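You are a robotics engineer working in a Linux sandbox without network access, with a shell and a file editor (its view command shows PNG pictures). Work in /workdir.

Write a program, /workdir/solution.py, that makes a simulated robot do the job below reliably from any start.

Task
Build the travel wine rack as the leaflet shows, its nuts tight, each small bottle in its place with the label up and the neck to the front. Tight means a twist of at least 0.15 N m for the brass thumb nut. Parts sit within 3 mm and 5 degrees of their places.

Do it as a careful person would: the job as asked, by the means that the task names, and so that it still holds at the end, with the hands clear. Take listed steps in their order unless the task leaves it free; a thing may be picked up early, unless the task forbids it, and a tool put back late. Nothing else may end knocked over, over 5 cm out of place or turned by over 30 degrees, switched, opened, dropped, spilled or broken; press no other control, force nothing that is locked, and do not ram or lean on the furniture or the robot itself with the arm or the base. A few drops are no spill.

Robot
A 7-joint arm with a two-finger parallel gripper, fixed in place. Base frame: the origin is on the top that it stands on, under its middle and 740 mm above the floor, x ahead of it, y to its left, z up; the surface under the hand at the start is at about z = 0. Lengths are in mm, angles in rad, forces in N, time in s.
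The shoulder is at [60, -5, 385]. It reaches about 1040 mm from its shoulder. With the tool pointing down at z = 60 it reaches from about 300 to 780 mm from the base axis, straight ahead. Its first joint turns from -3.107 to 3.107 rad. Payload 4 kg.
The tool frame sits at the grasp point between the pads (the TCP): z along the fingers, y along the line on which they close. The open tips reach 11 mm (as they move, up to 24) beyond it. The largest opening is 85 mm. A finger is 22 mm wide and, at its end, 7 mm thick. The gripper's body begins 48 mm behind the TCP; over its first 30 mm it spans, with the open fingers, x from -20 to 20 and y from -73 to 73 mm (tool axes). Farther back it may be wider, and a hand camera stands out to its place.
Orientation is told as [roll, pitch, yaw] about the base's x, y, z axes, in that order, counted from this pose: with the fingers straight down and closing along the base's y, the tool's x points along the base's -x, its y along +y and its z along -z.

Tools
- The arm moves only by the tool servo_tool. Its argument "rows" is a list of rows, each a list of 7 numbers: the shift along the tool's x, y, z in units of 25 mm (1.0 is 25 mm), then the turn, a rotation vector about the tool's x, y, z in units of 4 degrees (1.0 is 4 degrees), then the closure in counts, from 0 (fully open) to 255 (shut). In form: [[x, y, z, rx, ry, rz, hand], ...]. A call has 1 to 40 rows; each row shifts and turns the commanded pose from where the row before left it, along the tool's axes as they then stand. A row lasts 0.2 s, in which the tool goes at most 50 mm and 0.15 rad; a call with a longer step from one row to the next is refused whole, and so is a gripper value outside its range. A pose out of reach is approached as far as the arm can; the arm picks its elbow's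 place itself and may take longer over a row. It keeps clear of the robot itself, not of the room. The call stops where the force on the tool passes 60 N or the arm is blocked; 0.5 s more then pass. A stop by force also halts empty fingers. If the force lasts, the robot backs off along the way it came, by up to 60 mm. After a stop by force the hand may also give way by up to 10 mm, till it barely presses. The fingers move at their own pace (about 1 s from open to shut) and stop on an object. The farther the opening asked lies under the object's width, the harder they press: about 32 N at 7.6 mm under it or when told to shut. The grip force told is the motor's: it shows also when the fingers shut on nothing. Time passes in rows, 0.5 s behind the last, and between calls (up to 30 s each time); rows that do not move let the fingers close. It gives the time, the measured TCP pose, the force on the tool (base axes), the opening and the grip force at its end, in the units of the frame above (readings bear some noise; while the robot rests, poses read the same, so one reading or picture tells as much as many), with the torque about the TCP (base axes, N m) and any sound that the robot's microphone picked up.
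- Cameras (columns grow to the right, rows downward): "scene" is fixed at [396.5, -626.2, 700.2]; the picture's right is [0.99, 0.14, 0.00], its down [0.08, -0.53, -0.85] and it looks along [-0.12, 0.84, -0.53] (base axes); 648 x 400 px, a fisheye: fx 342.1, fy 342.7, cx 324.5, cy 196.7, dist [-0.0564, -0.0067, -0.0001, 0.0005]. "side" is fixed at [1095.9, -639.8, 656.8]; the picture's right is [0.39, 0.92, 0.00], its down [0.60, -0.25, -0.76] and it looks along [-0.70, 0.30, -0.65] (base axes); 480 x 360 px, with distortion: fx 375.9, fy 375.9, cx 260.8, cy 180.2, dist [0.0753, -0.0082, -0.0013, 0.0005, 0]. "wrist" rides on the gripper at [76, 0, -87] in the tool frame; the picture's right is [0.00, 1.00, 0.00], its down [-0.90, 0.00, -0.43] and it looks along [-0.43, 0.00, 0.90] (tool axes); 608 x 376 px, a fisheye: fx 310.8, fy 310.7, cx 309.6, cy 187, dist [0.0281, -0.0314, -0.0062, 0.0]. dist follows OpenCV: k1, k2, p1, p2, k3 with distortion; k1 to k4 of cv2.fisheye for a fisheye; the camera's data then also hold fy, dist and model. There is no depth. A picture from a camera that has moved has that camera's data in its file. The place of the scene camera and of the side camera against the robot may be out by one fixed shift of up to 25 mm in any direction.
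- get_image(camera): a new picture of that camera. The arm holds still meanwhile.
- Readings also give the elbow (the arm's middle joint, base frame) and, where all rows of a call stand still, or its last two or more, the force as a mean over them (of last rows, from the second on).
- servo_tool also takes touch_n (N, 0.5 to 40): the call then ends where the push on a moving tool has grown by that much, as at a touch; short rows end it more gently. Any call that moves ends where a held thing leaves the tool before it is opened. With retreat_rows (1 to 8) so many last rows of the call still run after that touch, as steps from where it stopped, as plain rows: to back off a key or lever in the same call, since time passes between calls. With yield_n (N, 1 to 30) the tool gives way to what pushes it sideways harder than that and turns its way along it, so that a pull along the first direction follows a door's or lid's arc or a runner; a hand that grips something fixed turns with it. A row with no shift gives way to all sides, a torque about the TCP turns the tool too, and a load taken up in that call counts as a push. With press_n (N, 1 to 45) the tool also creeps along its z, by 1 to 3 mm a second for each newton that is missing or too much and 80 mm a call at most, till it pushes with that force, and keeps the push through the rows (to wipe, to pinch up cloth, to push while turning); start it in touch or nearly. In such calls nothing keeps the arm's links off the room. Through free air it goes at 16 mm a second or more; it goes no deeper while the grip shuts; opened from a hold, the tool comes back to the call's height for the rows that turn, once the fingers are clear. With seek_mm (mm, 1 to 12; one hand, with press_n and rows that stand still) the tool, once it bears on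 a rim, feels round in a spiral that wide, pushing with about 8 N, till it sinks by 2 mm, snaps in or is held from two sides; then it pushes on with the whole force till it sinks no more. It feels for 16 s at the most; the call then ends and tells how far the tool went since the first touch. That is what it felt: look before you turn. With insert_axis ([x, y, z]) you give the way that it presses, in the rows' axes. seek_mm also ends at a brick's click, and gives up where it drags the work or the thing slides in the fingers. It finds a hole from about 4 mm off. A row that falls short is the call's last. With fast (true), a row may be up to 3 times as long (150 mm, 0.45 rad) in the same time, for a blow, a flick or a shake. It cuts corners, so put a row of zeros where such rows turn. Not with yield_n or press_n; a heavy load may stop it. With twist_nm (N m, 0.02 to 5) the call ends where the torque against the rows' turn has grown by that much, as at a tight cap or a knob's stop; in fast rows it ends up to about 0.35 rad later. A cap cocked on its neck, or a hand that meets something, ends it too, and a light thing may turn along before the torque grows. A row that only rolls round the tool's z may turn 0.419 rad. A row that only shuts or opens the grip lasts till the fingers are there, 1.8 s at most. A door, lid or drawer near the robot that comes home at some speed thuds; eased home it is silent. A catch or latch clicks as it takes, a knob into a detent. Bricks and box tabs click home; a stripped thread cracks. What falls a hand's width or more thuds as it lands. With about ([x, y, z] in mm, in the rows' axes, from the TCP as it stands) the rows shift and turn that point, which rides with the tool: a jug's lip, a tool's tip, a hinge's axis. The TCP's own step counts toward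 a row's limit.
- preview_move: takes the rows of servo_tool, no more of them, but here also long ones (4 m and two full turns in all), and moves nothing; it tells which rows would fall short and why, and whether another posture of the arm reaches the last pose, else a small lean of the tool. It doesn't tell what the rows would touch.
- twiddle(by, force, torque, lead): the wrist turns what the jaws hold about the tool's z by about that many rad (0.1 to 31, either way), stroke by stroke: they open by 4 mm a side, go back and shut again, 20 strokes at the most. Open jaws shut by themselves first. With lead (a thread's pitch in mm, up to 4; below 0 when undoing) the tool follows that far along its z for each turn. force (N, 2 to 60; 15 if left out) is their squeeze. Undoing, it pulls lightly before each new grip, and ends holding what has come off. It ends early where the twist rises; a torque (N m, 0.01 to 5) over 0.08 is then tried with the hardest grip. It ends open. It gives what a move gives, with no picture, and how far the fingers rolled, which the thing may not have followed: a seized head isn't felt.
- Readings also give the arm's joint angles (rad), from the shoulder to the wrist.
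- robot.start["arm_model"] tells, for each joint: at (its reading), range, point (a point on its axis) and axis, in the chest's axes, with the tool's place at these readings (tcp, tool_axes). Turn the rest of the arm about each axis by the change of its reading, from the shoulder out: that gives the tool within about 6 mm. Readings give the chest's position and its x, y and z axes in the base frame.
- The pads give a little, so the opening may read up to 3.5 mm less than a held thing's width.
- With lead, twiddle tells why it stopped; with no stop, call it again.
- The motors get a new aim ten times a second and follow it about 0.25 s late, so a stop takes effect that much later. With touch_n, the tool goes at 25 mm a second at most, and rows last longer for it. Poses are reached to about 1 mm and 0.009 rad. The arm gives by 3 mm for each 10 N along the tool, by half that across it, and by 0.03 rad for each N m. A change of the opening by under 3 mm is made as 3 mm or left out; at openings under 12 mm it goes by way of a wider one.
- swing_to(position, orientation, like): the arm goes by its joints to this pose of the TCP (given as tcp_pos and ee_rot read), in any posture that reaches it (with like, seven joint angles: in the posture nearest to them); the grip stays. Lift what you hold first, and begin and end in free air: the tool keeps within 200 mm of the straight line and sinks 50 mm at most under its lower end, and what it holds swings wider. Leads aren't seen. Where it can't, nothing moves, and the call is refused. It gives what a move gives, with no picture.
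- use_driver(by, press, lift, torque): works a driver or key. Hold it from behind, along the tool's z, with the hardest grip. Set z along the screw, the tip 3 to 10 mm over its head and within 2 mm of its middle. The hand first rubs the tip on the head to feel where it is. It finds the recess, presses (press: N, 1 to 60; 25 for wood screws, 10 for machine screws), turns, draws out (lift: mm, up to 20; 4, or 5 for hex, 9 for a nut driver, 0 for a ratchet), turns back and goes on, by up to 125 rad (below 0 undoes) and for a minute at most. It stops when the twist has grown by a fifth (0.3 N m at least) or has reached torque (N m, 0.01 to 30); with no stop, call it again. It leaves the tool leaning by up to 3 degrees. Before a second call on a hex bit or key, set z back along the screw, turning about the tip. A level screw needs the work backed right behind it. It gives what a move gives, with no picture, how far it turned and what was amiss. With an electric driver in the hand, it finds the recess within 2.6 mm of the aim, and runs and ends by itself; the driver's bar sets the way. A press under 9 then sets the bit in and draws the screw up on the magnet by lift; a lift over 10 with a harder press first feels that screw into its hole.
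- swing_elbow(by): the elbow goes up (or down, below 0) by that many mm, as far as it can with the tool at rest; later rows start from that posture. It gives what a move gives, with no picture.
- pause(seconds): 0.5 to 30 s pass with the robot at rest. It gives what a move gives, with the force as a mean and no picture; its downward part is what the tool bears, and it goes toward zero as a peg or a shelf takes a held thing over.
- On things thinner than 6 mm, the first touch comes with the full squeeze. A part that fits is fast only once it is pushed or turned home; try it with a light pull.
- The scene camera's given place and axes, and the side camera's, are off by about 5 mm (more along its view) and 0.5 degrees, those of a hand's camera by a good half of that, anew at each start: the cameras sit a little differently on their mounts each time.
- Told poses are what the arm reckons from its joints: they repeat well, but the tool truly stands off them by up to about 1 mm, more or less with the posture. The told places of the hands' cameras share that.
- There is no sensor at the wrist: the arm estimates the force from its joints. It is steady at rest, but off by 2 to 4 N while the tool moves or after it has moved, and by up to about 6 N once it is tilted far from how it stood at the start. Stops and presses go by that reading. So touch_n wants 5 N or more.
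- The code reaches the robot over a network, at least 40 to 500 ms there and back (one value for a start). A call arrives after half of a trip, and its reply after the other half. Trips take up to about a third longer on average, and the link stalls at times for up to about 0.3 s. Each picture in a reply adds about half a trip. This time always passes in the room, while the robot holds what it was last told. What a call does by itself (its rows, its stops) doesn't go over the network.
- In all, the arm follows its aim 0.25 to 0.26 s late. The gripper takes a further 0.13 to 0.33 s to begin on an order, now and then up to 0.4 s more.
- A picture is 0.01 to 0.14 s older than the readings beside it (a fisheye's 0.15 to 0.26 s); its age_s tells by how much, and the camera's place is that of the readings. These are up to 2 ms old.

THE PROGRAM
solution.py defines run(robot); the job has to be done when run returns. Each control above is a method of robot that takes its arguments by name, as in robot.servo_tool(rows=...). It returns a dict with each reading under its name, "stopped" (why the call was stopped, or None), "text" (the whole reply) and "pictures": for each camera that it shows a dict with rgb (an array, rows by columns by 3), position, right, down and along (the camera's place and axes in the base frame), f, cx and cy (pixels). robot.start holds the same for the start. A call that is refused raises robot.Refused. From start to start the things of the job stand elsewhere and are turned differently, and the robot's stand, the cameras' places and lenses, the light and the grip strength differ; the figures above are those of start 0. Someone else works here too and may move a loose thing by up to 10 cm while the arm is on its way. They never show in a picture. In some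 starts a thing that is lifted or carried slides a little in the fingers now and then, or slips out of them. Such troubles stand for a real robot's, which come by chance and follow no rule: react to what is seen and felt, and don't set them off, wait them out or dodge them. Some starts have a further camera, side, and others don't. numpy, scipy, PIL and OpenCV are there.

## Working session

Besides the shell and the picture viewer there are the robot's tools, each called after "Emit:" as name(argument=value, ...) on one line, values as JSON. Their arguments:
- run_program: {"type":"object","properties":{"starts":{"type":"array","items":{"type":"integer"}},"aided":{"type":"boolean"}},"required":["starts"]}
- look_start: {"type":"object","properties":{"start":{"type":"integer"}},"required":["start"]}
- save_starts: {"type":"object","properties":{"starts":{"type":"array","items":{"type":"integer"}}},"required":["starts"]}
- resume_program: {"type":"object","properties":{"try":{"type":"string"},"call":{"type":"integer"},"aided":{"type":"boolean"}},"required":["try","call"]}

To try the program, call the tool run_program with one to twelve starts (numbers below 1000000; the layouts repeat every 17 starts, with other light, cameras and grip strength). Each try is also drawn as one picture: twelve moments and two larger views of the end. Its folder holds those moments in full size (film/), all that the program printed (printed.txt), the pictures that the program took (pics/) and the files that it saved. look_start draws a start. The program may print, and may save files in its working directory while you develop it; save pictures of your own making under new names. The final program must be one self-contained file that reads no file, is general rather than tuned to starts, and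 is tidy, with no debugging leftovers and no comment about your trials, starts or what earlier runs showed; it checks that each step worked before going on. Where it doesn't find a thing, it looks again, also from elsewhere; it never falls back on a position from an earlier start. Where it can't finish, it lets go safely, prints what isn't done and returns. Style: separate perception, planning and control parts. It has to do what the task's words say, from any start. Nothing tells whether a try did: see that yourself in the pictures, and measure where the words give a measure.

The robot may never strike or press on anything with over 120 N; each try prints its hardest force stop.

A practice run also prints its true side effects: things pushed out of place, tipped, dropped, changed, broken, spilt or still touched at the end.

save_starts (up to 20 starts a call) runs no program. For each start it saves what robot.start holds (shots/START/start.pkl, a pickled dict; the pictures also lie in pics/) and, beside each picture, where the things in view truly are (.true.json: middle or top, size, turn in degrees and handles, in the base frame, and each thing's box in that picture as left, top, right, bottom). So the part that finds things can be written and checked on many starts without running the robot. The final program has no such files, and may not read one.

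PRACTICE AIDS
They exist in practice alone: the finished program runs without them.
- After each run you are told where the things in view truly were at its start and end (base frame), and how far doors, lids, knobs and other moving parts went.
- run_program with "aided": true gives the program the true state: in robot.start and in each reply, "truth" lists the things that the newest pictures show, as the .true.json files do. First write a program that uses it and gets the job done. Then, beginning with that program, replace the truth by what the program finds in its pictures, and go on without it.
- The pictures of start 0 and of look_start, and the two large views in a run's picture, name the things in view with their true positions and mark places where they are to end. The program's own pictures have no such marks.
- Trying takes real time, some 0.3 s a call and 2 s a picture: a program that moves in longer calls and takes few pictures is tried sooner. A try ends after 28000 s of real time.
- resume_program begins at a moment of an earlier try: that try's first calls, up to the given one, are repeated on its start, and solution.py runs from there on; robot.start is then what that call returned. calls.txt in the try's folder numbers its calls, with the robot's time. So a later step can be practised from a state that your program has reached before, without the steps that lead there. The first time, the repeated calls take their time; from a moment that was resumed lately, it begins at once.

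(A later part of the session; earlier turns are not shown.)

```bash
cd /workdir && cat src/m_plan.py src/n_grasp.py src/p_arm.py
```

```text
# =============================================================================
# Planning: poses of the hand, reach and paths
# =============================================================================
SHOULDER = np.array([60.0, 0.0, 385.0])
WRIST_BACK = 309.5
UPPER_ARM, FOREARM = 420.8, 314.4
ARM_LONGEST, ARM_SHORTEST = 722.0, 253.0
CAMERA_AT = np.array([76.0, 0.0, -87.0])


def hand(point, yaw, pitch=0.0, roll=0.0):
    """The tool pointing down, then tipped.  Its camera looks along the yaw."""
    return Pose(point, Rotation.from_euler("yxz", [pitch, roll, yaw]).as_matrix() @ TOOL_DOWN)


def azimuth(point):
    return np.arctan2(point[1] - SHOULDER[1], point[0] - SHOULDER[0])


def lean_and_yaw(tool):
    """Splits a tool's orientation into a yaw and the lean that follows it."""
    axis = np.cross(UP, -tool.R[:, 2])
    size = np.linalg.norm(axis)
    lean = axis * np.arcsin(min(size, 1.0)) / max(size, 1e-9)
    return lean, Pose(R=turn(-lean) @ tool.R @ TOOL_DOWN).yaw


def wrist_roll(tool):
    """About what the last joint reads at this pose, with the elbow upright."""
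    return wrap(lean_and_yaw(tool)[1] - azimuth(tool([0, 0, -WRIST_BACK])) - np.pi)


def stretch(tool):
    return np.linalg.norm(tool([0, 0, -WRIST_BACK]) - SHOULDER)


def wrist_bend(tool):
    """The angle between the forearm and the tool, with the elbow upright."""
    wrist, length = tool([0, 0, -WRIST_BACK]), stretch(tool)
    corner = np.arccos(np.clip((length ** 2 + FOREARM ** 2 - UPPER_ARM ** 2) / (2 * length * FOREARM), -1, 1))
    rise = np.arcsin((wrist - SHOULDER)[2] / length) - corner
    return np.arccos(tool.R[:, 2] @ turn([0, 0, azimuth(wrist)]) @ [np.cos(rise), 0, np.sin(rise)])


def elbow_swerve(elbow, tool):
    """How far the elbow stands beside the upright plane through shoulder and wrist."""
    bearing = azimuth(tool([0, 0, -WRIST_BACK]))
    return abs((elbow - SHOULDER) @ [-np.sin(bearing), np.cos(bearing), 0])


def path(start, goal, roll_now, step):
    """Poses from start to goal, swung round the arm's column and never through
    the end stop of the last joint."""
    (lean0, yaw0), (lean1, yaw1) = lean_and_yaw(start), lean_and_yaw(goal)
    sweep = wrap(azimuth(goal.p) - azimuth(start.p))
    spin = wrap(yaw1 - yaw0)
    if abs(spin) + abs(sweep) > 0.3:
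        spin += 2 * np.pi * np.round((wrist_roll(goal) - roll_now + sweep - spin) / (2 * np.pi))
    ends = [pose.p - SHOULDER for pose in (start, goal)]
    radii = [np.hypot(end[0], end[1]) for end in ends]
    length = np.linalg.norm([radii[1] - radii[0], sweep * max(radii), ends[1][2] - ends[0][2]])
    count = int(max(length / step, np.hypot(spin, np.linalg.norm(lean1 - lean0)) / 0.135)) + 1
    poses = []
    for share in np.arange(1, count + 1) / count:
        point = start.p + share * (goal.p - start.p)
        if abs(sweep) > 0.25:
            bearing = azimuth(start.p) + share * sweep
            point[:2] = SHOULDER[:2] + np.interp(share, (0, 1), radii) * np.array([np.cos(bearing), np.sin(bearing)])
        poses.append(Pose(point, turn(lean0 + share * (lean1 - lean0)) @ turn([0, 0, yaw0 + share * spin]) @ TOOL_DOWN))
    return poses



# =============================================================================
# Planning: grasps and places
# =============================================================================
CRUISE_Z = 245.0
TIP_GAP = 2.5
ROLL_LIMIT = 2.8
LEAST_CLEARANCE = 1.5
STROKE_STEP, LEAST_STROKE, MOST_STROKE = 0.14, 14, 20


class Grasp:
    """A pose of the tool in a part's frame, and the opening to come and go with."""

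    def __init__(self, tool, opening, lean=0.0):
        self.tool, self.opening, self.lean = tool, opening, abs(lean)


def tipped(point, height, pitch, roll=0.0):
    """The hand this far over a point, then tipped about it, facing either way."""
    pivot = Pose(point, Rotation.from_euler("yx", [pitch, roll]).as_matrix())
    return [pivot @ hand(height * UP, yaw) for yaw in (0, np.pi)]


@lru_cache(None)
def grasps(kind):
    """The ways to hold a kind of part, upright ones first."""
    tip = tip_reach(kind.width)
    found = []
    if kind is RAILS:
        for along, pitch in product((0, -34, 34), np.radians(range(-36, 37, 3))):
            point = [along, 0, TIP_GAP + 11 * abs(np.sin(pitch))]
            found += [Grasp(tool, 26, abs(pitch) + abs(along) / 200) for tool in tipped(point, tip, pitch)]
    elif kind is BOTTLES:
        for pitch, roll in product(np.radians(range(-24, 25, 6)), np.radians(range(-30, 31, 3))):
            most = (BOTTLE_R - TIP_GAP - 35 * abs(np.sin(roll)) - 11 * abs(np.sin(pitch))) / np.cos(roll)
            for depth in {min(most, 15), min(most, 8)}:
                found += [Grasp(tool, 55, np.hypot(0.6 * pitch, roll) + (15 - depth) / 50)
                          for tool in tipped([BOTTLE_BALANCE, 0, 0], tip - depth, pitch, roll) if depth > 3.5]
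    else:
        for pitch in np.radians(range(-24, 25, 4)):
            low = SPACER_H - tip + 7 if kind is SPACERS else TIP_GAP + 11 * abs(np.sin(pitch))
            tool = tipped([0, 0, low + 5], tip - (12 if kind is SPACERS else 5), pitch)[0]
            found.append(Grasp(tool, round(kind.width + 10), pitch))
    camera_high = [grasp for grasp in found if grasp.tool.R[2, 0] > -0.3]
    return sorted(camera_high, key=lambda grasp: grasp.lean)


def alike(kind, pose):
    """The poses in which a part would look just as it does in this one."""
    count = {RAILS: 2, BOTTLES: 1}.get(kind, 24)
    return [pose @ Pose.flat(0, 0, 0, 2 * np.pi * i / count) for i in range(count)]


def reachable(tool):
    return ARM_SHORTEST < stretch(tool) < ARM_LONGEST and abs(wrist_roll(tool)) < ROLL_LIMIT


def bench_outline(parts):
    """The lines round the arm's column and these parts.  Beyond them, walls may stand."""
    return ConvexHull(np.vstack([SHOULDER] + [part.pose(part.kind.corners) for part in parts])[:, :2]).equations


def allowed(tool, bench):
    """Whether the arm gets to this pose without leaning its wrist out into the room."""
    tip, wrist = ((bench[:, :2] @ point[:2] + bench[:, 2]).max() for point in (tool.p, tool([0, 0, -WRIST_BACK])))
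    return wrist < max(55, tip + 10) and reachable(tool)


def within_reach(tool):
    """This pose, moved towards or away from the column till the arm gets there."""
    bearing = azimuth(tool.p)
    inward = -2 * np.array([np.cos(bearing), np.sin(bearing), 0])
    for _ in range(200):
        if ARM_SHORTEST <= stretch(tool) <= ARM_LONGEST:
            break
        tool = tool.shifted(inward if stretch(tool) > ARM_LONGEST else -inward)
    return tool


def backed(tool, by):
    return tool.nudged([0, 0, -by, 0, 0, 0])


def aloft(tool, height):
    return within_reach(Pose([tool.p[0], tool.p[1], height], tool.R))


class Obstacles:
    """The surfaces of some parts, as far as a hand at one of these places could meet them."""

    def __init__(self, parts, places):
        points = np.vstack([part.pose(part.kind.skin) for part in parts])
        owners = np.repeat(np.arange(len(parts)), [len(part.kind.skin) for part in parts])
        near = np.any([np.linalg.norm((points - place.p)[:, :2], axis=1) < 100 + 1.3 * (points[:, 2] - place.p[2])
                       for place in places], 0)
        self.points, self.owners, self.count = points[near], owners[near], len(parts)

    def gaps(self, tool, opening):
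        """How near the hand comes to each part, up to 10 mm."""
        local = tool.inverse(self.points)
        close = (local[:, 2] < -68) | ((np.abs(local[:, 0]) < 30) & (local[:, 2] < 35))
        gaps = np.full(self.count, 10.0)
        np.minimum.at(gaps, self.owners[close], np.min([solid.distance(local[close]) for solid in hand_solids(opening)], 0))
        return gaps


def easiest(poses, grasp, obstacles, bench, dislike=lambda tool: 0.0):
    """Of these poses of a part, the one where this grasp is least awkward."""
    best, least = None, np.inf
    for pose in sorted(poses, key=lambda pose: abs(wrist_roll(pose @ grasp.tool))):
        tool = pose @ grasp.tool
        cost = dislike(tool) + 0.02 * (wrist_roll(tool) / ROLL_LIMIT) ** 4
        if cost < least and allowed(tool, bench):
            cost += 0.2 * max(0, 0.6 - min(wrist_bend(tool), wrist_bend(aloft(tool, CRUISE_Z))))
            clearance = obstacles.gaps(tool, grasp.opening).min()
            cost += 0.004 * (10 - clearance) if clearance > LEAST_CLEARANCE else np.inf
            if cost < least:
                best, least = pose, cost
    return best, least


def plan_stroke(point):
    """The most upright grasp that can turn a nut at this point, and the yaws of one clockwise stroke."""
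    for grasp in grasps(NUTS):
        groups = groupby(np.arange(4 * np.pi, 0, -STROKE_STEP), lambda yaw: reachable(Pose.flat(*point, yaw) @ grasp.tool))
        yaws = max((list(group) for usable, group in groups if usable), key=len, default=[])
        if len(yaws) >= LEAST_STROKE:
            return grasp, yaws[max(0, len(yaws) - MOST_STROKE) // 2:][:MOST_STROKE]
    raise Trouble("a nut is out of reach")


def turning_left(nut, spare_turns):
    """The most that a nut may need to be turned."""
    return 2 * np.pi * (max(nut.pose.p[2] - NUT_Z, 0) / THREAD_PITCH + spare_turns)


class Move:
    """A part, the way round that it is to be thought of, a grasp and a goal."""

    def __init__(self, part, start, grasp, goal, cost):
        self.part, self.start, self.grasp, self.goal, self.cost = part, start, grasp, goal, cost


def plan_move(scene, part, goals):
    """The least awkward way to take a part and to leave it at one of the goals."""
    starts = alike(part.kind, part.pose) if part.kind in ROUND else [part.pose]
    ends = [pose for goal in goals for pose in alike(part.kind, goal)]
    here, there = Obstacles(scene.others(part), [part.pose]), Obstacles(scene.others(part), goals)
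    dislike = clutter(part)
    best, least = None, np.inf
    for grasp in grasps(part.kind):
        if grasp.lean > least:
            break
        if not any(reachable(start @ grasp.tool) for start in starts):
            continue
        start, taking = easiest(starts, grasp, here, scene.bench, dislike)
        if grasp.lean + taking < least:
            end, leaving = easiest(ends, grasp, there, scene.bench)
            if grasp.lean + taking + leaving < least:
                least = grasp.lean + taking + leaving
                best = Move(part, start, grasp, end, least)
    return best


def plan_bottles(scene, goals):
    """The first move of the cheapest way to bring bottles to their goals, given by
    colour.  On the way, any loose bottle may be parked in an empty bed."""
    bottles = scene.loose(BOTTLES)
    still = scene.others(*bottles)
    beds = scene.beds + [bed @ Pose.flat(-6, 0, 0, np.pi) for bed in scene.beds]
    slots = [bottle.pose for bottle in bottles] + beds + list(goals.values())
    ghosts = [Part(BOTTLES, slot) for slot in slots]
    bits = 1 << np.arange(len(slots))
    parking = [i for i in range(len(bottles), len(bottles) + len(beds)) if not any(map(ghosts[i].overlaps, still))]
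    homes = [slots.index(goals[bottle.colour]) if bottle.colour in goals else None for bottle in bottles]
    sharing = [bits @ [ghost.overlaps(other) for other in ghosts] for ghost in ghosts]
    leans = np.array([grasp.lean for grasp in grasps(BOTTLES)])

    @lru_cache(None)
    def ways(slot):
        """For each grasp at a slot: whether it can be used, and the slots that it needs empty."""
        obstacles = Obstacles(ghosts + still, [slots[slot]])
        usable, needs = np.zeros(len(leans), bool), np.zeros(len(leans), int)
        for i, grasp in enumerate(grasps(BOTTLES)):
            tool = slots[slot] @ grasp.tool
            if allowed(tool, scene.bench):
                tight = obstacles.gaps(tool, grasp.opening) <= LEAST_CLEARANCE
                usable[i], needs[i] = not tight[len(slots):].any(), bits @ tight[:len(slots)] & ~sharing[slot]
        return usable, needs

    def pending(state):
        return sum(home not in (None, slot) for slot, home in zip(state, homes))

    queue, seen = [(0.0, 0.0, tuple(range(len(bottles))), ())], set()
    while queue and len(seen) < 5000:
        _, cost, state, first = heappop(queue)
        if not pending(state):
            return plan_move(scene, bottles[first[0]], [slots[first[1]]])
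        if state in seen:
            continue
        seen.add(state)
        for i, (slot, home) in enumerate(zip(state, homes)):
            taken = bits[list(state)].sum() - bits[slot]
            for to in [] if slot == home else parking + [home] * (home is not None):
                if not sharing[to] & (taken | bits[slot] * (to != home)):
                    (here, needs_here), (there, needs_there) = ways(slot), ways(to)
                    total = cost + 1 + leans[here & there & ((needs_here | needs_there) & taken == 0)].min(initial=np.inf)
                    if total < np.inf:
                        after = state[:i] + (to,) + state[i + 1:]
                        heappush(queue, (total + pending(after), total, after, first or (i, to)))
    return None


def rail_places(z):
    return {"back": Pose.flat(0, ROD_Y, z), "front": Pose.flat(0, -ROD_Y, z)}


def rod_places(z):
    return {number: Pose(foot + z * UP) for number, foot in enumerate(ROD_FEET)}


def bottle_places(row, rail_z):
    return {colour: Pose.flat(CRADLE_PITCH * (i - 1), BOTTLE_Y, rail_z + BOTTLE_OVER_RAIL, -np.pi / 2)
            for i, colour in enumerate(row)}


def round_of_looks(place, height, rolls=(-2.35, -0.8, 0.8, 2.35)):
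    """Upright poses over a place that differ by a roll of the last joint."""
    over = within_reach(hand([place[0], place[1], height], 0)).p
    return [hand(over, azimuth(over) + np.pi + roll) for roll in rolls]


def viewpoint(eye, target):
    """An upright pose with the camera at the eye, looking at the target as nearly as it can."""
    wanted = np.arctan2(target[1] - eye[1], target[0] - eye[0])
    for swerve in sorted(np.arange(-1.2, 1.3, 0.1), key=abs):
        tool = hand([0, 0, 0], wanted + swerve)
        tool = within_reach(tool.shifted(eye - tool(CAMERA_AT)))
        if abs(wrist_roll(tool)) < ROLL_LIMIT:
            break
    return tool


def clusters(parts, radius=200.0):
    """The middles of the groups in which these parts lie."""
    points, middles = np.array([part.pose.p for part in parts]).reshape(-1, 3), []
    while len(points):
        near = np.linalg.norm(points - points[0], axis=1) < radius
        near |= np.linalg.norm(points - points[near].mean(0), axis=1) < radius
        middles.append(points[near].mean(0))
        points = points[~near]
    return middles

# =============================================================================
# Control: the arm
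# =============================================================================
OPEN, SHUT = 85.0, 0.0


class Arm:
    """Moves the hand, and keeps track of the pose that the robot was last told."""

    def __init__(self, robot):
        self.robot = robot
        self.closure = 0
        self.dither = np.random.default_rng(0)
        self._note(robot.start)
        self.aim = self.tool
        self.mount = self.tool.inverse @ told_camera(robot.start["pictures"]["wrist"])

    def _note(self, reply):
        self.reply = reply
        self.tool = Pose(reply["tcp_pos"], Rotation.from_euler("xyz", reply["ee_rot"]).as_matrix() @ TOOL_DOWN)
        self.opening = reply["gripper_width"]
        self.force = np.array(reply["contact_force"], float)
        self.torque = np.array(reply["wrist_torque"], float)
        self.joints = reply["joint angles"]
        return reply

    def _use(self, tool, **arguments):
        try:
            return self._note(getattr(self.robot, tool)(**arguments))
        except self.robot.Refused as refusal:
            self.aim = self.tool
            raise Mishap(f"a call was refused: {refusal}") from None

    def call(self, tool, **arguments):
        """Uses a tool that leaves the hand wherever it sees fit."""
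        reply = self._use(tool, **arguments)
        self.aim = self.tool
        return reply

    def seek(self):
        """Presses lightly downwards and feels round for a hole."""
        rows = [[0, 0, 0, 0, 0, 0, self.closure]] * 5
        self.call("servo_tool", rows=rows, press_n=8, seek_mm=4, insert_axis=(-UP @ self.aim.R).tolist())

    def _rows(self, poses):
        rows = []
        for pose in poses:
            step = self.aim.step_to(pose)
            rows.append([*(step[:3] / 25).tolist(), *(step[3:] / np.radians(4)).tolist(), self.closure])
            self.aim = pose
        return rows

    def follow(self, poses, **how):
        """Runs through the poses, one a row; tells why it stopped, if it did."""
        rows = self._rows(poses)
        for first in range(0, len(rows), 40):
            stopped = self._use("servo_tool", rows=rows[first:first + 40], **how)["stopped"]
            if not stopped and np.linalg.norm(self.tool.p - poses[first:first + 40][-1].p) > 30:
                stopped = "the arm fell short"
            if stopped:
                self.aim = self.tool
                return stopped
        return None

    def error(self):
        """Where the tool is against its aim, in the base's axes."""
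        return np.append(self.tool.p - self.aim.p, Rotation.from_matrix(self.tool.R @ self.aim.R.T).as_rotvec())

    def _adopt(self, error):
        self.aim = Pose(self.aim.p + error[:3], turn(error[3:]) @ self.aim.R)

    def move(self, goal, step=45.0, rest=0, **how):
        return self.follow(path(self.aim, goal, self.joints[6], step) + [goal] * rest, **how)

    def travel(self, *goals, rest=0):
        """A long move, with at most one long roll in it.  Rolling swings the elbow
        out, so the move is made in legs, and the elbow is righted between them."""
        poses = [pose for start, goal in zip((self.aim,) + goals, goals) for pose in path(start, goal, self.joints[6], 45.0)]
        while poses:
            if elbow_swerve(self.reply["elbow"], self.tool) > 50:
                self.call("swing_elbow", by=300)
            leg = list(takewhile(lambda pose: abs(wrap(wrist_roll(pose) - wrist_roll(poses[0]))) < 1.9, poses))
            poses = poses[len(leg):]
            stopped = self.follow(leg + leg[-1:] * (0 if poses else rest))
            if stopped:
                return stopped
        return None

    def land(self, goal, within=0.25, yaw_within=0.0015, tries=14):
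        """Comes to rest on a pose more finely than the motors' least step, by
        leaving it along the axes that are still out and coming back."""
        limits = np.array([within, within, 1.0, 0.005, 0.005, yaw_within])
        least = np.array([0.55, 0.55, 1.0, 0.005, 0.005, 0.005])
        self.move(goal, rest=4)
        for attempt in range(tries):
            error = self.error()
            out = np.abs(error) > limits * (1 + max(0, attempt - 6) / 8)
            if not out.any():
                break
            self._adopt(error * np.where(np.abs(error) > least, 0.7, 0.2) * out)
            away = out * self.dither.uniform(2, 4, 6) * self.dither.choice([-1, 1], 6)
            detour = Pose(goal.p + [away[0], away[1], abs(away[2])], turn(0.007 * away[3:]) @ goal.R)
            self.follow([detour] * 2 + [goal] * 5)
        return attempt

    def set_opening(self, width):
        self.closure = 255 if width <= 0 else int(np.clip(round((85.3 - width) / 0.335), 0, 255))

    def grip(self, width):
        self.set_opening(width)
        self.follow([self.aim])

    def look(self):
        picture = self.robot.get_image(camera="wrist")["pictures"]["wrist"]
        return View(picture, self.tool, self.opening, self.mount)
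```

```bash
cd /workdir && cat src/q_survey.py src/r_handle.py
```

```text
# =============================================================================
# Control: moving about and looking round
# =============================================================================
HIGH_Z, NEAR_Z, CLOSE_Z = 330.0, 255.0, 182.0
AHEAD = np.array([450.0, 0.0, 0.0])


def unhindered(stopped):
    if stopped:
        raise Mishap(stopped)


class Surveyor:
    """Takes the hand about in free air and fills the scene from what it sees."""

    def __init__(self, arm, scene):
        self.arm, self.scene = arm, scene

    def go(self, goal, **how):
        unhindered(self.arm.move(goal, **how))

    def cruise(self, goal):
        """Goes up, across, and down to a pose, and rests there."""
        height = max(CRUISE_Z, goal.p[2], self.arm.aim.p[2])
        unhindered(self.arm.travel(aloft(self.arm.aim, height), aloft(goal, height)))
        unhindered(self.arm.travel(goal, rest=6))

    def look_from(self, goal):
        self.go(goal, rest=6)
        return self.arm.look()

    def look_round(self, place, height, rolls=(-2.35, -0.8, 0.8, 2.35)):
        poses = round_of_looks(place, height, rolls)[::-1 if wrist_roll(self.arm.aim) > 0 else 1]
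        self.cruise(poses[0])
        views = [self.arm.look()]
        for pose in poses[1:]:
            unhindered(self.arm.travel(pose, rest=6))
            views.append(self.arm.look())
        return views

    def find_base(self):
        """Finds the base, learns on it how the camera sits, and finds its front."""
        arm, scene = self.arm, self.scene
        here = arm.tool.p
        for place in (here, (here + AHEAD) / 2, AHEAD, AHEAD + [0, -np.sign(here[1]) * 250, 0]):
            views = self.look_round(place, max(here[2], HIGH_Z))
            if scene.find_base(views, place):
                break
        else:
            raise Trouble("the base was not found")
        arm.mount = views[0].mount
        for _ in range(3):
            overview = self.look_round(scene.base.pose.p, HIGH_Z)
            if not scene.find_base(overview, scene.base.pose.p):
                continue
            views = self.look_round(scene.base.pose.p, CLOSE_Z, (-2.4, -1.2, 0.0, 1.2, 2.4))
            for x in (-90, 90):
                unhindered(arm.travel(*round_of_looks(scene.base.pose([x, 0, 0]), CLOSE_Z, (x / 60,)), rest=6))
                views.append(arm.look())
            if scene.calibrate(views, scene.base.pose) and scene.calibrate(views, scene.base.pose):
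                arm.mount = views[0].mount
                for view in overview:
                    view.remount(arm.mount)
                self.find_front()
                return overview
        raise Trouble("the base was not seen clearly")

    def find_front(self):
        scene = self.scene
        for x, y in ((0, 178), (50, 190), (-50, 165)):
            evidence = []
            for side in (-1, 1):
                self.cruise(viewpoint(scene.base.pose([x, side * y, 300]), scene.base.pose([x, 0, 0])))
                view = self.arm.look()
                self.sight_base(view)
                evidence.append(np.nan_to_num(strip_evidence(view, scene.base.pose)))
            if max(evidence) > max(0.13, 2 * min(evidence)):
                scene.base.pose = scene.base.pose @ Pose.flat(0, 0, 0, np.pi * np.argmax(evidence))
                return
        raise Trouble("the brass strip was not found")

    def sight_base(self, view):
        """Refits the base to a view; if it is not there, looks round for it."""
        scene = self.scene
        fit = scene.fit(scene.base, [view], BASE_SLACK, [4, 4, 0, 0, 0, 0.015])
        if fit.quality > IN_SIGHT:
            scene.move_base(fit.pose)
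            return True
        for height in (HIGH_Z, NEAR_Z):
            if scene.find_base_again(self.look_round(scene.base.pose.p, height)):
                return False
        raise Trouble("the base was lost from sight")

    def find_kit(self, overview):
        scene = self.scene
        scene.find_parts(overview, scene.base.pose.p, 540, (BOTTLES, RAILS))
        places, scene.parts = clusters(scene.parts), []
        self.search(places)
        scene.beds = [bottle.pose for bottle in scene.loose(BOTTLES)]
        scene.bench = bench_outline(scene.others())

    def inspect(self, parts):
        """Looks round the rack to see whether these fitted parts are in their places."""
        for height in (HIGH_Z - 30, HIGH_Z + 20):
            views = self.look_round(self.scene.base.pose.p, height)
            if self.scene.find_base_again(views):
                return self.scene.inspect(parts, views)
        raise Trouble("the base was lost from sight")

    def review(self, places):
        """Forgets the loose parts round these places, and finds them anew."""
        scene = self.scene
        stale = [part for part in scene.parts
                 if not part.fitted and any(np.linalg.norm((part.pose.p - place)[:2]) < 170 for place in places)]
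        scene.parts = [part for part in scene.parts if part not in stale]
        self.search(places + clusters(stale))

    def search(self, places):
        """Looks round at these places, and then elsewhere, till no part is missing."""
        scene = self.scene
        for place in places:
            if scene.missing():
                scene.find_parts(self.look_round(place, NEAR_Z), place, 240)
        known = sorted(scene.others(), key=lambda part: np.linalg.norm(part.pose.p - places[0]) if places else 0)
        for place in clusters(known, 110):
            if scene.missing():
                scene.find_parts(self.look_round(place, HIGH_Z - 30, (-2.7, -1.6, -0.5, 0.5, 1.6, 2.7)), place, 320)


# =============================================================================
# Control: taking, threading, laying down and screwing
# =============================================================================
TWIST, RIDE = 0.15, 0.7
RAIL_TRIES = [(0, 0, 0), (0, 0, 0), (0, 0.7, 0), (0, -0.7, 0), (0, 0, 0.006), (0, 0, -0.006), (1.5, 0, 0), (-1.5, 0, 0),
              (0, 1.4, 0), (0, -1.4, 0)]
ROUND_TRIES = [(0, 0, 0), (2, 0, 0), (-2, 0, 0), (0, 0, 0), (0, 2, 0), (0, -2, 0)]


class Handler(Surveyor):
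    """Moves one part at a time, watching and feeling how it goes."""

    def __init__(self, arm, scene):
        super().__init__(arm, scene)
        self.move = self.seen_hold = None

    def holding(self):
        return self.scene.held is not None and abs(self.arm.opening - self.scene.held.kind.width) < 3.6

    def feel(self, goal, step, touch_n):
        """Moves gently; tells whether something was touched."""
        stopped = self.arm.move(goal, step=step, touch_n=touch_n)
        if stopped and "force" not in stopped:
            raise Mishap(stopped)
        return bool(stopped)

    def sight(self, part, view, within):
        """Refits a part to a view; a loose one that is not there is forgotten."""
        yaw = 0 if part.kind in ROUND else 0.004 * within
        fit = self.scene.fit(part, [view], ROUND_SLACK if part.kind in ROUND else LYING_SLACK, [within, within, 0, 0, 0, yaw])
        if fit.quality < IN_SIGHT:
            if not part.fitted:
                self.scene.parts.remove(part)
            raise Mishap(f"the {part} is not where it was")
        part.pose = fit.pose

    def reach(self, part, grasp):
        """Brings the open fingers down on either side of a part."""
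        arm = self.arm
        self.sight(part, arm.look(), 7)
        self.sight(part, self.look_from(backed(part.pose @ grasp.tool, 45)), 3)
        if self.feel(part.pose @ grasp.tool, 5, 7):
            raise Mishap(f"the fingers met something beside the {part}")
        for _ in range(3):
            arm.land(part.pose @ grasp.tool, 0.3, 0.003, 5)
            self.sight(part, arm.look(), 2)
            if np.abs(arm.tool.step_to(part.pose @ grasp.tool)[:2]).max() < 1.3:
                break

    def take(self, move):
        arm, scene, part, grasp = self.arm, self.scene, move.part, move.grasp
        self.move, part.pose = move, move.start
        arm.set_opening(grasp.opening)
        self.cruise(within_reach(backed(part.pose @ grasp.tool, 130)))
        self.reach(part, grasp)
        move.start, scene.held, scene.hold = part.pose, part, arm.tool.inverse @ part.pose
        arm.grip(SHUT)
        if not self.holding():
            raise Mishap(f"the fingers did not close on the {part}")
        self.seen_hold = None
        self.sight_hold(self.look_from(arm.aim.shifted(40 * UP)))

    def sight_hold(self, view):
        """Refits the held part in the hand."""
        scene, part = self.scene, self.scene.held
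        long = part.kind not in ROUND
        for search in ([3 * long, 1, 6, 0, 0.05 * long, 0], [12 * long, 1, 10, 0, 0.15 * long, 0]):
            fit = scene.fit(part, [view], HOLD_SLACK[part.kind], search)
            if fit.quality > IN_SIGHT:
                break
        if not self.holding() or fit.quality < IN_SIGHT:
            raise Mishap(f"the {part} has slipped")
        seen = view.tool.inverse @ fit.pose
        if part.kind not in ROUND:
            scene.hold = seen
        elif self.seen_hold is None:
            self.seen_hold = seen
        elif np.linalg.norm(seen.p - self.seen_hold.p) > 1.5:
            scene.hold, self.seen_hold = seen @ self.seen_hold.inverse @ scene.hold, seen

    def carrying(self, place, z):
        """The tool pose that has the held part at this height over a place on the rack."""
        return self.scene.base.pose @ Pose([place.p[0], place.p[1], z], place.R) @ self.scene.hold.inverse

    def held_z(self):
        return self.arm.tool(self.scene.hold.p)[2]

    def rail_depth(self):
        """How far both of the held rail's holes are seen to be down their rods."""
        self.sight_hold(self.look_from(self.arm.aim))
        return ROD_TOP - (self.arm.tool @ self.scene.hold)(box((-ROD_X, ROD_X), (0,), (0,)))[:, 2].max()

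    def hover(self, place, z):
        """Brings the held part over a place on the rack, and looks at both."""
        for _ in range(3):
            if np.linalg.norm((self.carrying(place, z).p - self.arm.aim.p)[:2]) > 10:
                self.cruise(self.carrying(place, z))
            else:
                self.go(self.carrying(place, z), step=12, rest=6)
            view = self.arm.look()
            self.sight_hold(view)
            if self.sight_base(view):
                return view
        raise Mishap("the base is not seen clearly from over it")

    def find_rods(self, place):
        """Gets the held part's holes over the rods' tips; gives the place where it did."""
        arm, scene, kind = self.arm, self.scene, self.scene.held.kind
        enough = 1.1 if kind is NUTS else 4.5
        for attempt, (x, y, yaw) in enumerate(RAIL_TRIES if kind is RAILS else ROUND_TRIES):
            view = self.hover(place, ROD_TOP + 28)
            aim = place.shifted(0.7 * scene.rod_offset(view, place)) if kind is NUTS else place
            aim = aim @ Pose.flat(x, y, 0, yaw)
            self.go(self.carrying(aim, ROD_TOP + 12))
            if not self.feel(self.carrying(aim, ROD_TOP + 4), 4, 7):
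                arm.land(self.carrying(aim, ROD_TOP + 4), tries=6)
                self.feel(self.carrying(aim, ROD_TOP - 8), 3, 6)
            depth = ROD_TOP - self.held_z()
            if kind is RAILS and depth > 4:
                depth = self.rail_depth()
            if -4 < depth < enough and (kind is SPACERS or kind is NUTS and attempt >= 3):
                arm.seek()
                aim = Pose(scene.base.pose.inverse(arm.tool(scene.hold.p)), place.R)
                depth = ROD_TOP - self.held_z()
            if enough < depth < (4.5 if kind is NUTS else 20) and np.linalg.norm((aim.p - place.p)[:2]) < 5:
                return aim
        raise Mishap(f"the {kind.name} does not go onto the rods")

    def thread(self, place):
        """Slides the held rail or spacer down the rods to its place."""
        for _ in range(3):
            aim = self.find_rods(place)
            for push in (14, 18, 22):
                if not self.feel(self.carrying(aim, place.p[2] + 5), 5, push):
                    self.feel(self.carrying(aim, place.p[2] - 4), 2, 6)
                if self.held_z() < place.p[2] + 12:
                    return self.let_go(self.scene.base.pose @ place, True)
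                if self.scene.held.kind is RAILS and ROD_TOP - self.held_z() - self.rail_depth() > 3.5:
                    break
                self.arm.land(self.carrying(aim, self.held_z() + 2), tries=6)
            self.go(self.carrying(aim, ROD_TOP + 28), step=8)
        raise Mishap(f"the {self.scene.held} sticks on the rods")

    def lay_down(self, goal, fitted):
        """Sets the held part down from just above its goal."""
        def tool(over):
            return goal.shifted(over * UP) @ self.scene.hold.inverse
        if self.feel(tool(9), 5, 9):
            raise Mishap(f"the {self.scene.held} met something on its way down")
        self.sight_hold(self.look_from(tool(9)))
        self.arm.land(tool(4), 0.3, 0.003, 5)
        self.feel(tool(-4), 1, 5)
        self.let_go(goal, fitted)

    def cradle(self, place):
        self.hover(place, max(place.p[2] + 60, ROD_TOP + BOTTLE_R + 10))
        self.lay_down(self.scene.base.pose @ place, True)

    def adjust(self, move):
        """Lifts a bottle that lies a little off its place, and shifts it by that much."""
        correction = move.goal @ move.start.inverse
        self.take(move)
        self.lay_down(correction @ move.start, True)
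        move.part.pose = move.goal

    def park(self, goal):
        self.cruise(goal.shifted(60 * UP) @ self.scene.hold.inverse)
        self.sight_hold(self.arm.look())
        self.lay_down(goal, False)

    def let_go(self, pose, fitted):
        part = self.scene.held
        self.arm.grip(self.move.grasp.opening)
        part.pose, part.fitted, self.scene.held = pose, fitted, None
        self.go(backed(self.arm.aim, 30), step=10)

    def perch(self, place):
        """Leaves the held nut on the tip of its rod."""
        self.find_rods(place)
        self.let_go(self.scene.base.pose @ Pose([*place.p[:2], self.held_z()], place.R), True)

    def sight_nut(self, nut, views, slack):
        fit = self.scene.fit(nut, views, [*slack, 0, 0, 0], [*(1.5 * np.array(slack)), 0, 0, 0])
        if fit.quality < IN_SIGHT:
            raise Mishap("a nut is not seen on its rod")
        nut.pose = fit.pose

    def twiddle_down(self, nut, grasp):
        """Lets the wrist run a nut down till its twist rises, or it has had its turns."""
        arm, left = self.arm, turning_left(nut, 1.5)
        while left > 0.5:
            reply = arm.call("twiddle", by=min(31, left), force=15, torque=TWIST, lead=THREAD_PITCH)
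            if reply["stopped"] and "rose" not in reply["stopped"]:
                raise Mishap(reply["stopped"])
            left = 0 if reply["stopped"] else left - max(reply["fingers rolled"], 0.5)
            nut.pose.p[2] = max(NUT_Z, nut.pose.p[2] - THREAD_PITCH * reply["fingers rolled"] / (2 * np.pi))
            arm.land(hand(nut.pose(grasp.tool.p), lean_and_yaw(arm.tool)[1]), 0.5, 0.02, 4)

    def stroke(self, nut, grasp, yaws):
        """Turns a nut on with the hardest grip, and goes back open.  Tells whether
        it stood fast, which shows in that its corners force the jaws apart."""
        arm = self.arm
        heights = np.maximum(nut.pose.p[2] - THREAD_PITCH * (yaws[0] - np.array(yaws)) / (2 * np.pi), NUT_Z)
        arm.land(Pose.flat(*nut.pose.p, yaws[0]) @ grasp.tool, 0.5, 0.02, 4)
        arm.grip(SHUT)
        if abs(arm.opening - NUTS.width) > 3.6:
            raise Mishap("the fingers did not close on the nut")
        narrowest = arm.opening
        for end in range(2, len(yaws), 2):
            unhindered(arm.follow([Pose.flat(*nut.pose.p[:2], heights[i], yaws[i]) @ grasp.tool for i in (end - 1, end)]))
            narrowest = min(narrowest, arm.opening)
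            fast = arm.opening > narrowest + RIDE
            if fast:
                break
        arm.grip(grasp.opening)
        nut.pose.p[2] = heights[end]
        views = [self.look_from(arm.aim)]
        unhindered(arm.follow([Pose.flat(*nut.pose.p, yaw) @ grasp.tool for yaw in yaws[end::-1] + 4 * yaws[:1]]))
        self.sight_nut(nut, views + [arm.look()], (0.7, 0.7, 0.2))
        return fast

    def stroke_down(self, nut, grasp, yaws):
        """Turns a nut on, stroke by stroke; tells whether it stood fast twice running."""
        fast = 0
        for _ in range(int(turning_left(nut, 3) / (yaws[0] - yaws[-2])) + 2):
            fast = fast + 1 if self.stroke(nut, grasp, yaws) else 0
            if fast == 2:
                return True
        return False

    def tighten(self, nut):
        """Runs a perched nut down its rod till it is tight."""
        arm, scene = self.arm, self.scene
        grasp, yaws = plan_stroke(nut.pose.p)
        nut.pose = Pose.flat(*nut.pose.p, yaws[0] if grasp.lean else yaws[-1])
        self.move = Move(nut, nut.pose, grasp, nut.pose, 0)
        arm.set_opening(grasp.opening)
        self.cruise(within_reach(backed(Pose.flat(*nut.pose.p, np.mean(yaws) if grasp.lean else yaws[-1]) @ grasp.tool, 85)))
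        self.reach(nut, grasp)
        if not grasp.lean:
            self.twiddle_down(nut, grasp)
        tight = self.stroke_down(nut, grasp, yaws if grasp.lean else yaws[len(yaws) // 2:])
        nut.pose.p[2] = max(nut.pose.p[2], NUT_Z)
        self.sight_nut(nut, [self.look_from(arm.aim)], (0.3, 0.3, 3))
        if not tight or nut.pose.p[2] > NUT_Z + 3:
            raise Mishap("a nut does not get tight")
        nut.pose = min((scene.base.pose @ place for place in rod_places(NUT_Z).values()),
                       key=lambda pose: np.linalg.norm(pose.p - nut.pose.p))
        nut.slack = False
        self.go(backed(arm.aim, 30), step=10)

    def put_back(self):
        """Sets the held part down by touch where it was taken."""
        arm, scene, start = self.arm, self.scene, self.move.start
        self.cruise(start.shifted(60 * UP) @ scene.hold.inverse)
        with suppress(Mishap):
            self.sight_hold(arm.look())
        self.feel(start.shifted(-4 * UP) @ scene.hold.inverse, 2, 6)
        self.let_go(start, False)

    def free(self):
        """Empties the hand and backs it off, whatever it was doing."""
        arm, scene = self.arm, self.scene
        if self.holding():
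            return self.put_back()
        if scene.held:
            scene.parts.remove(scene.held)
            scene.held = None
        if self.move and arm.aim.p[2] < CRUISE_Z - 30:
            arm.grip(self.move.grasp.opening)
            self.go(within_reach(backed(arm.aim, 40)), step=10)

    def retire(self):
        """Leaves the hand open, empty and clear of everything."""
        with suppress(Trouble):
            self.free()
        if self.holding():
            with suppress(Trouble):
                self.feel(Pose([*self.arm.aim.p[:2], 20], self.arm.aim.R), 3, 6)
            self.arm.grip(self.move.grasp.opening)
        self.arm.move(aloft(self.arm.aim, max(HIGH_Z - 30, self.arm.aim.p[2])), step=20)
```

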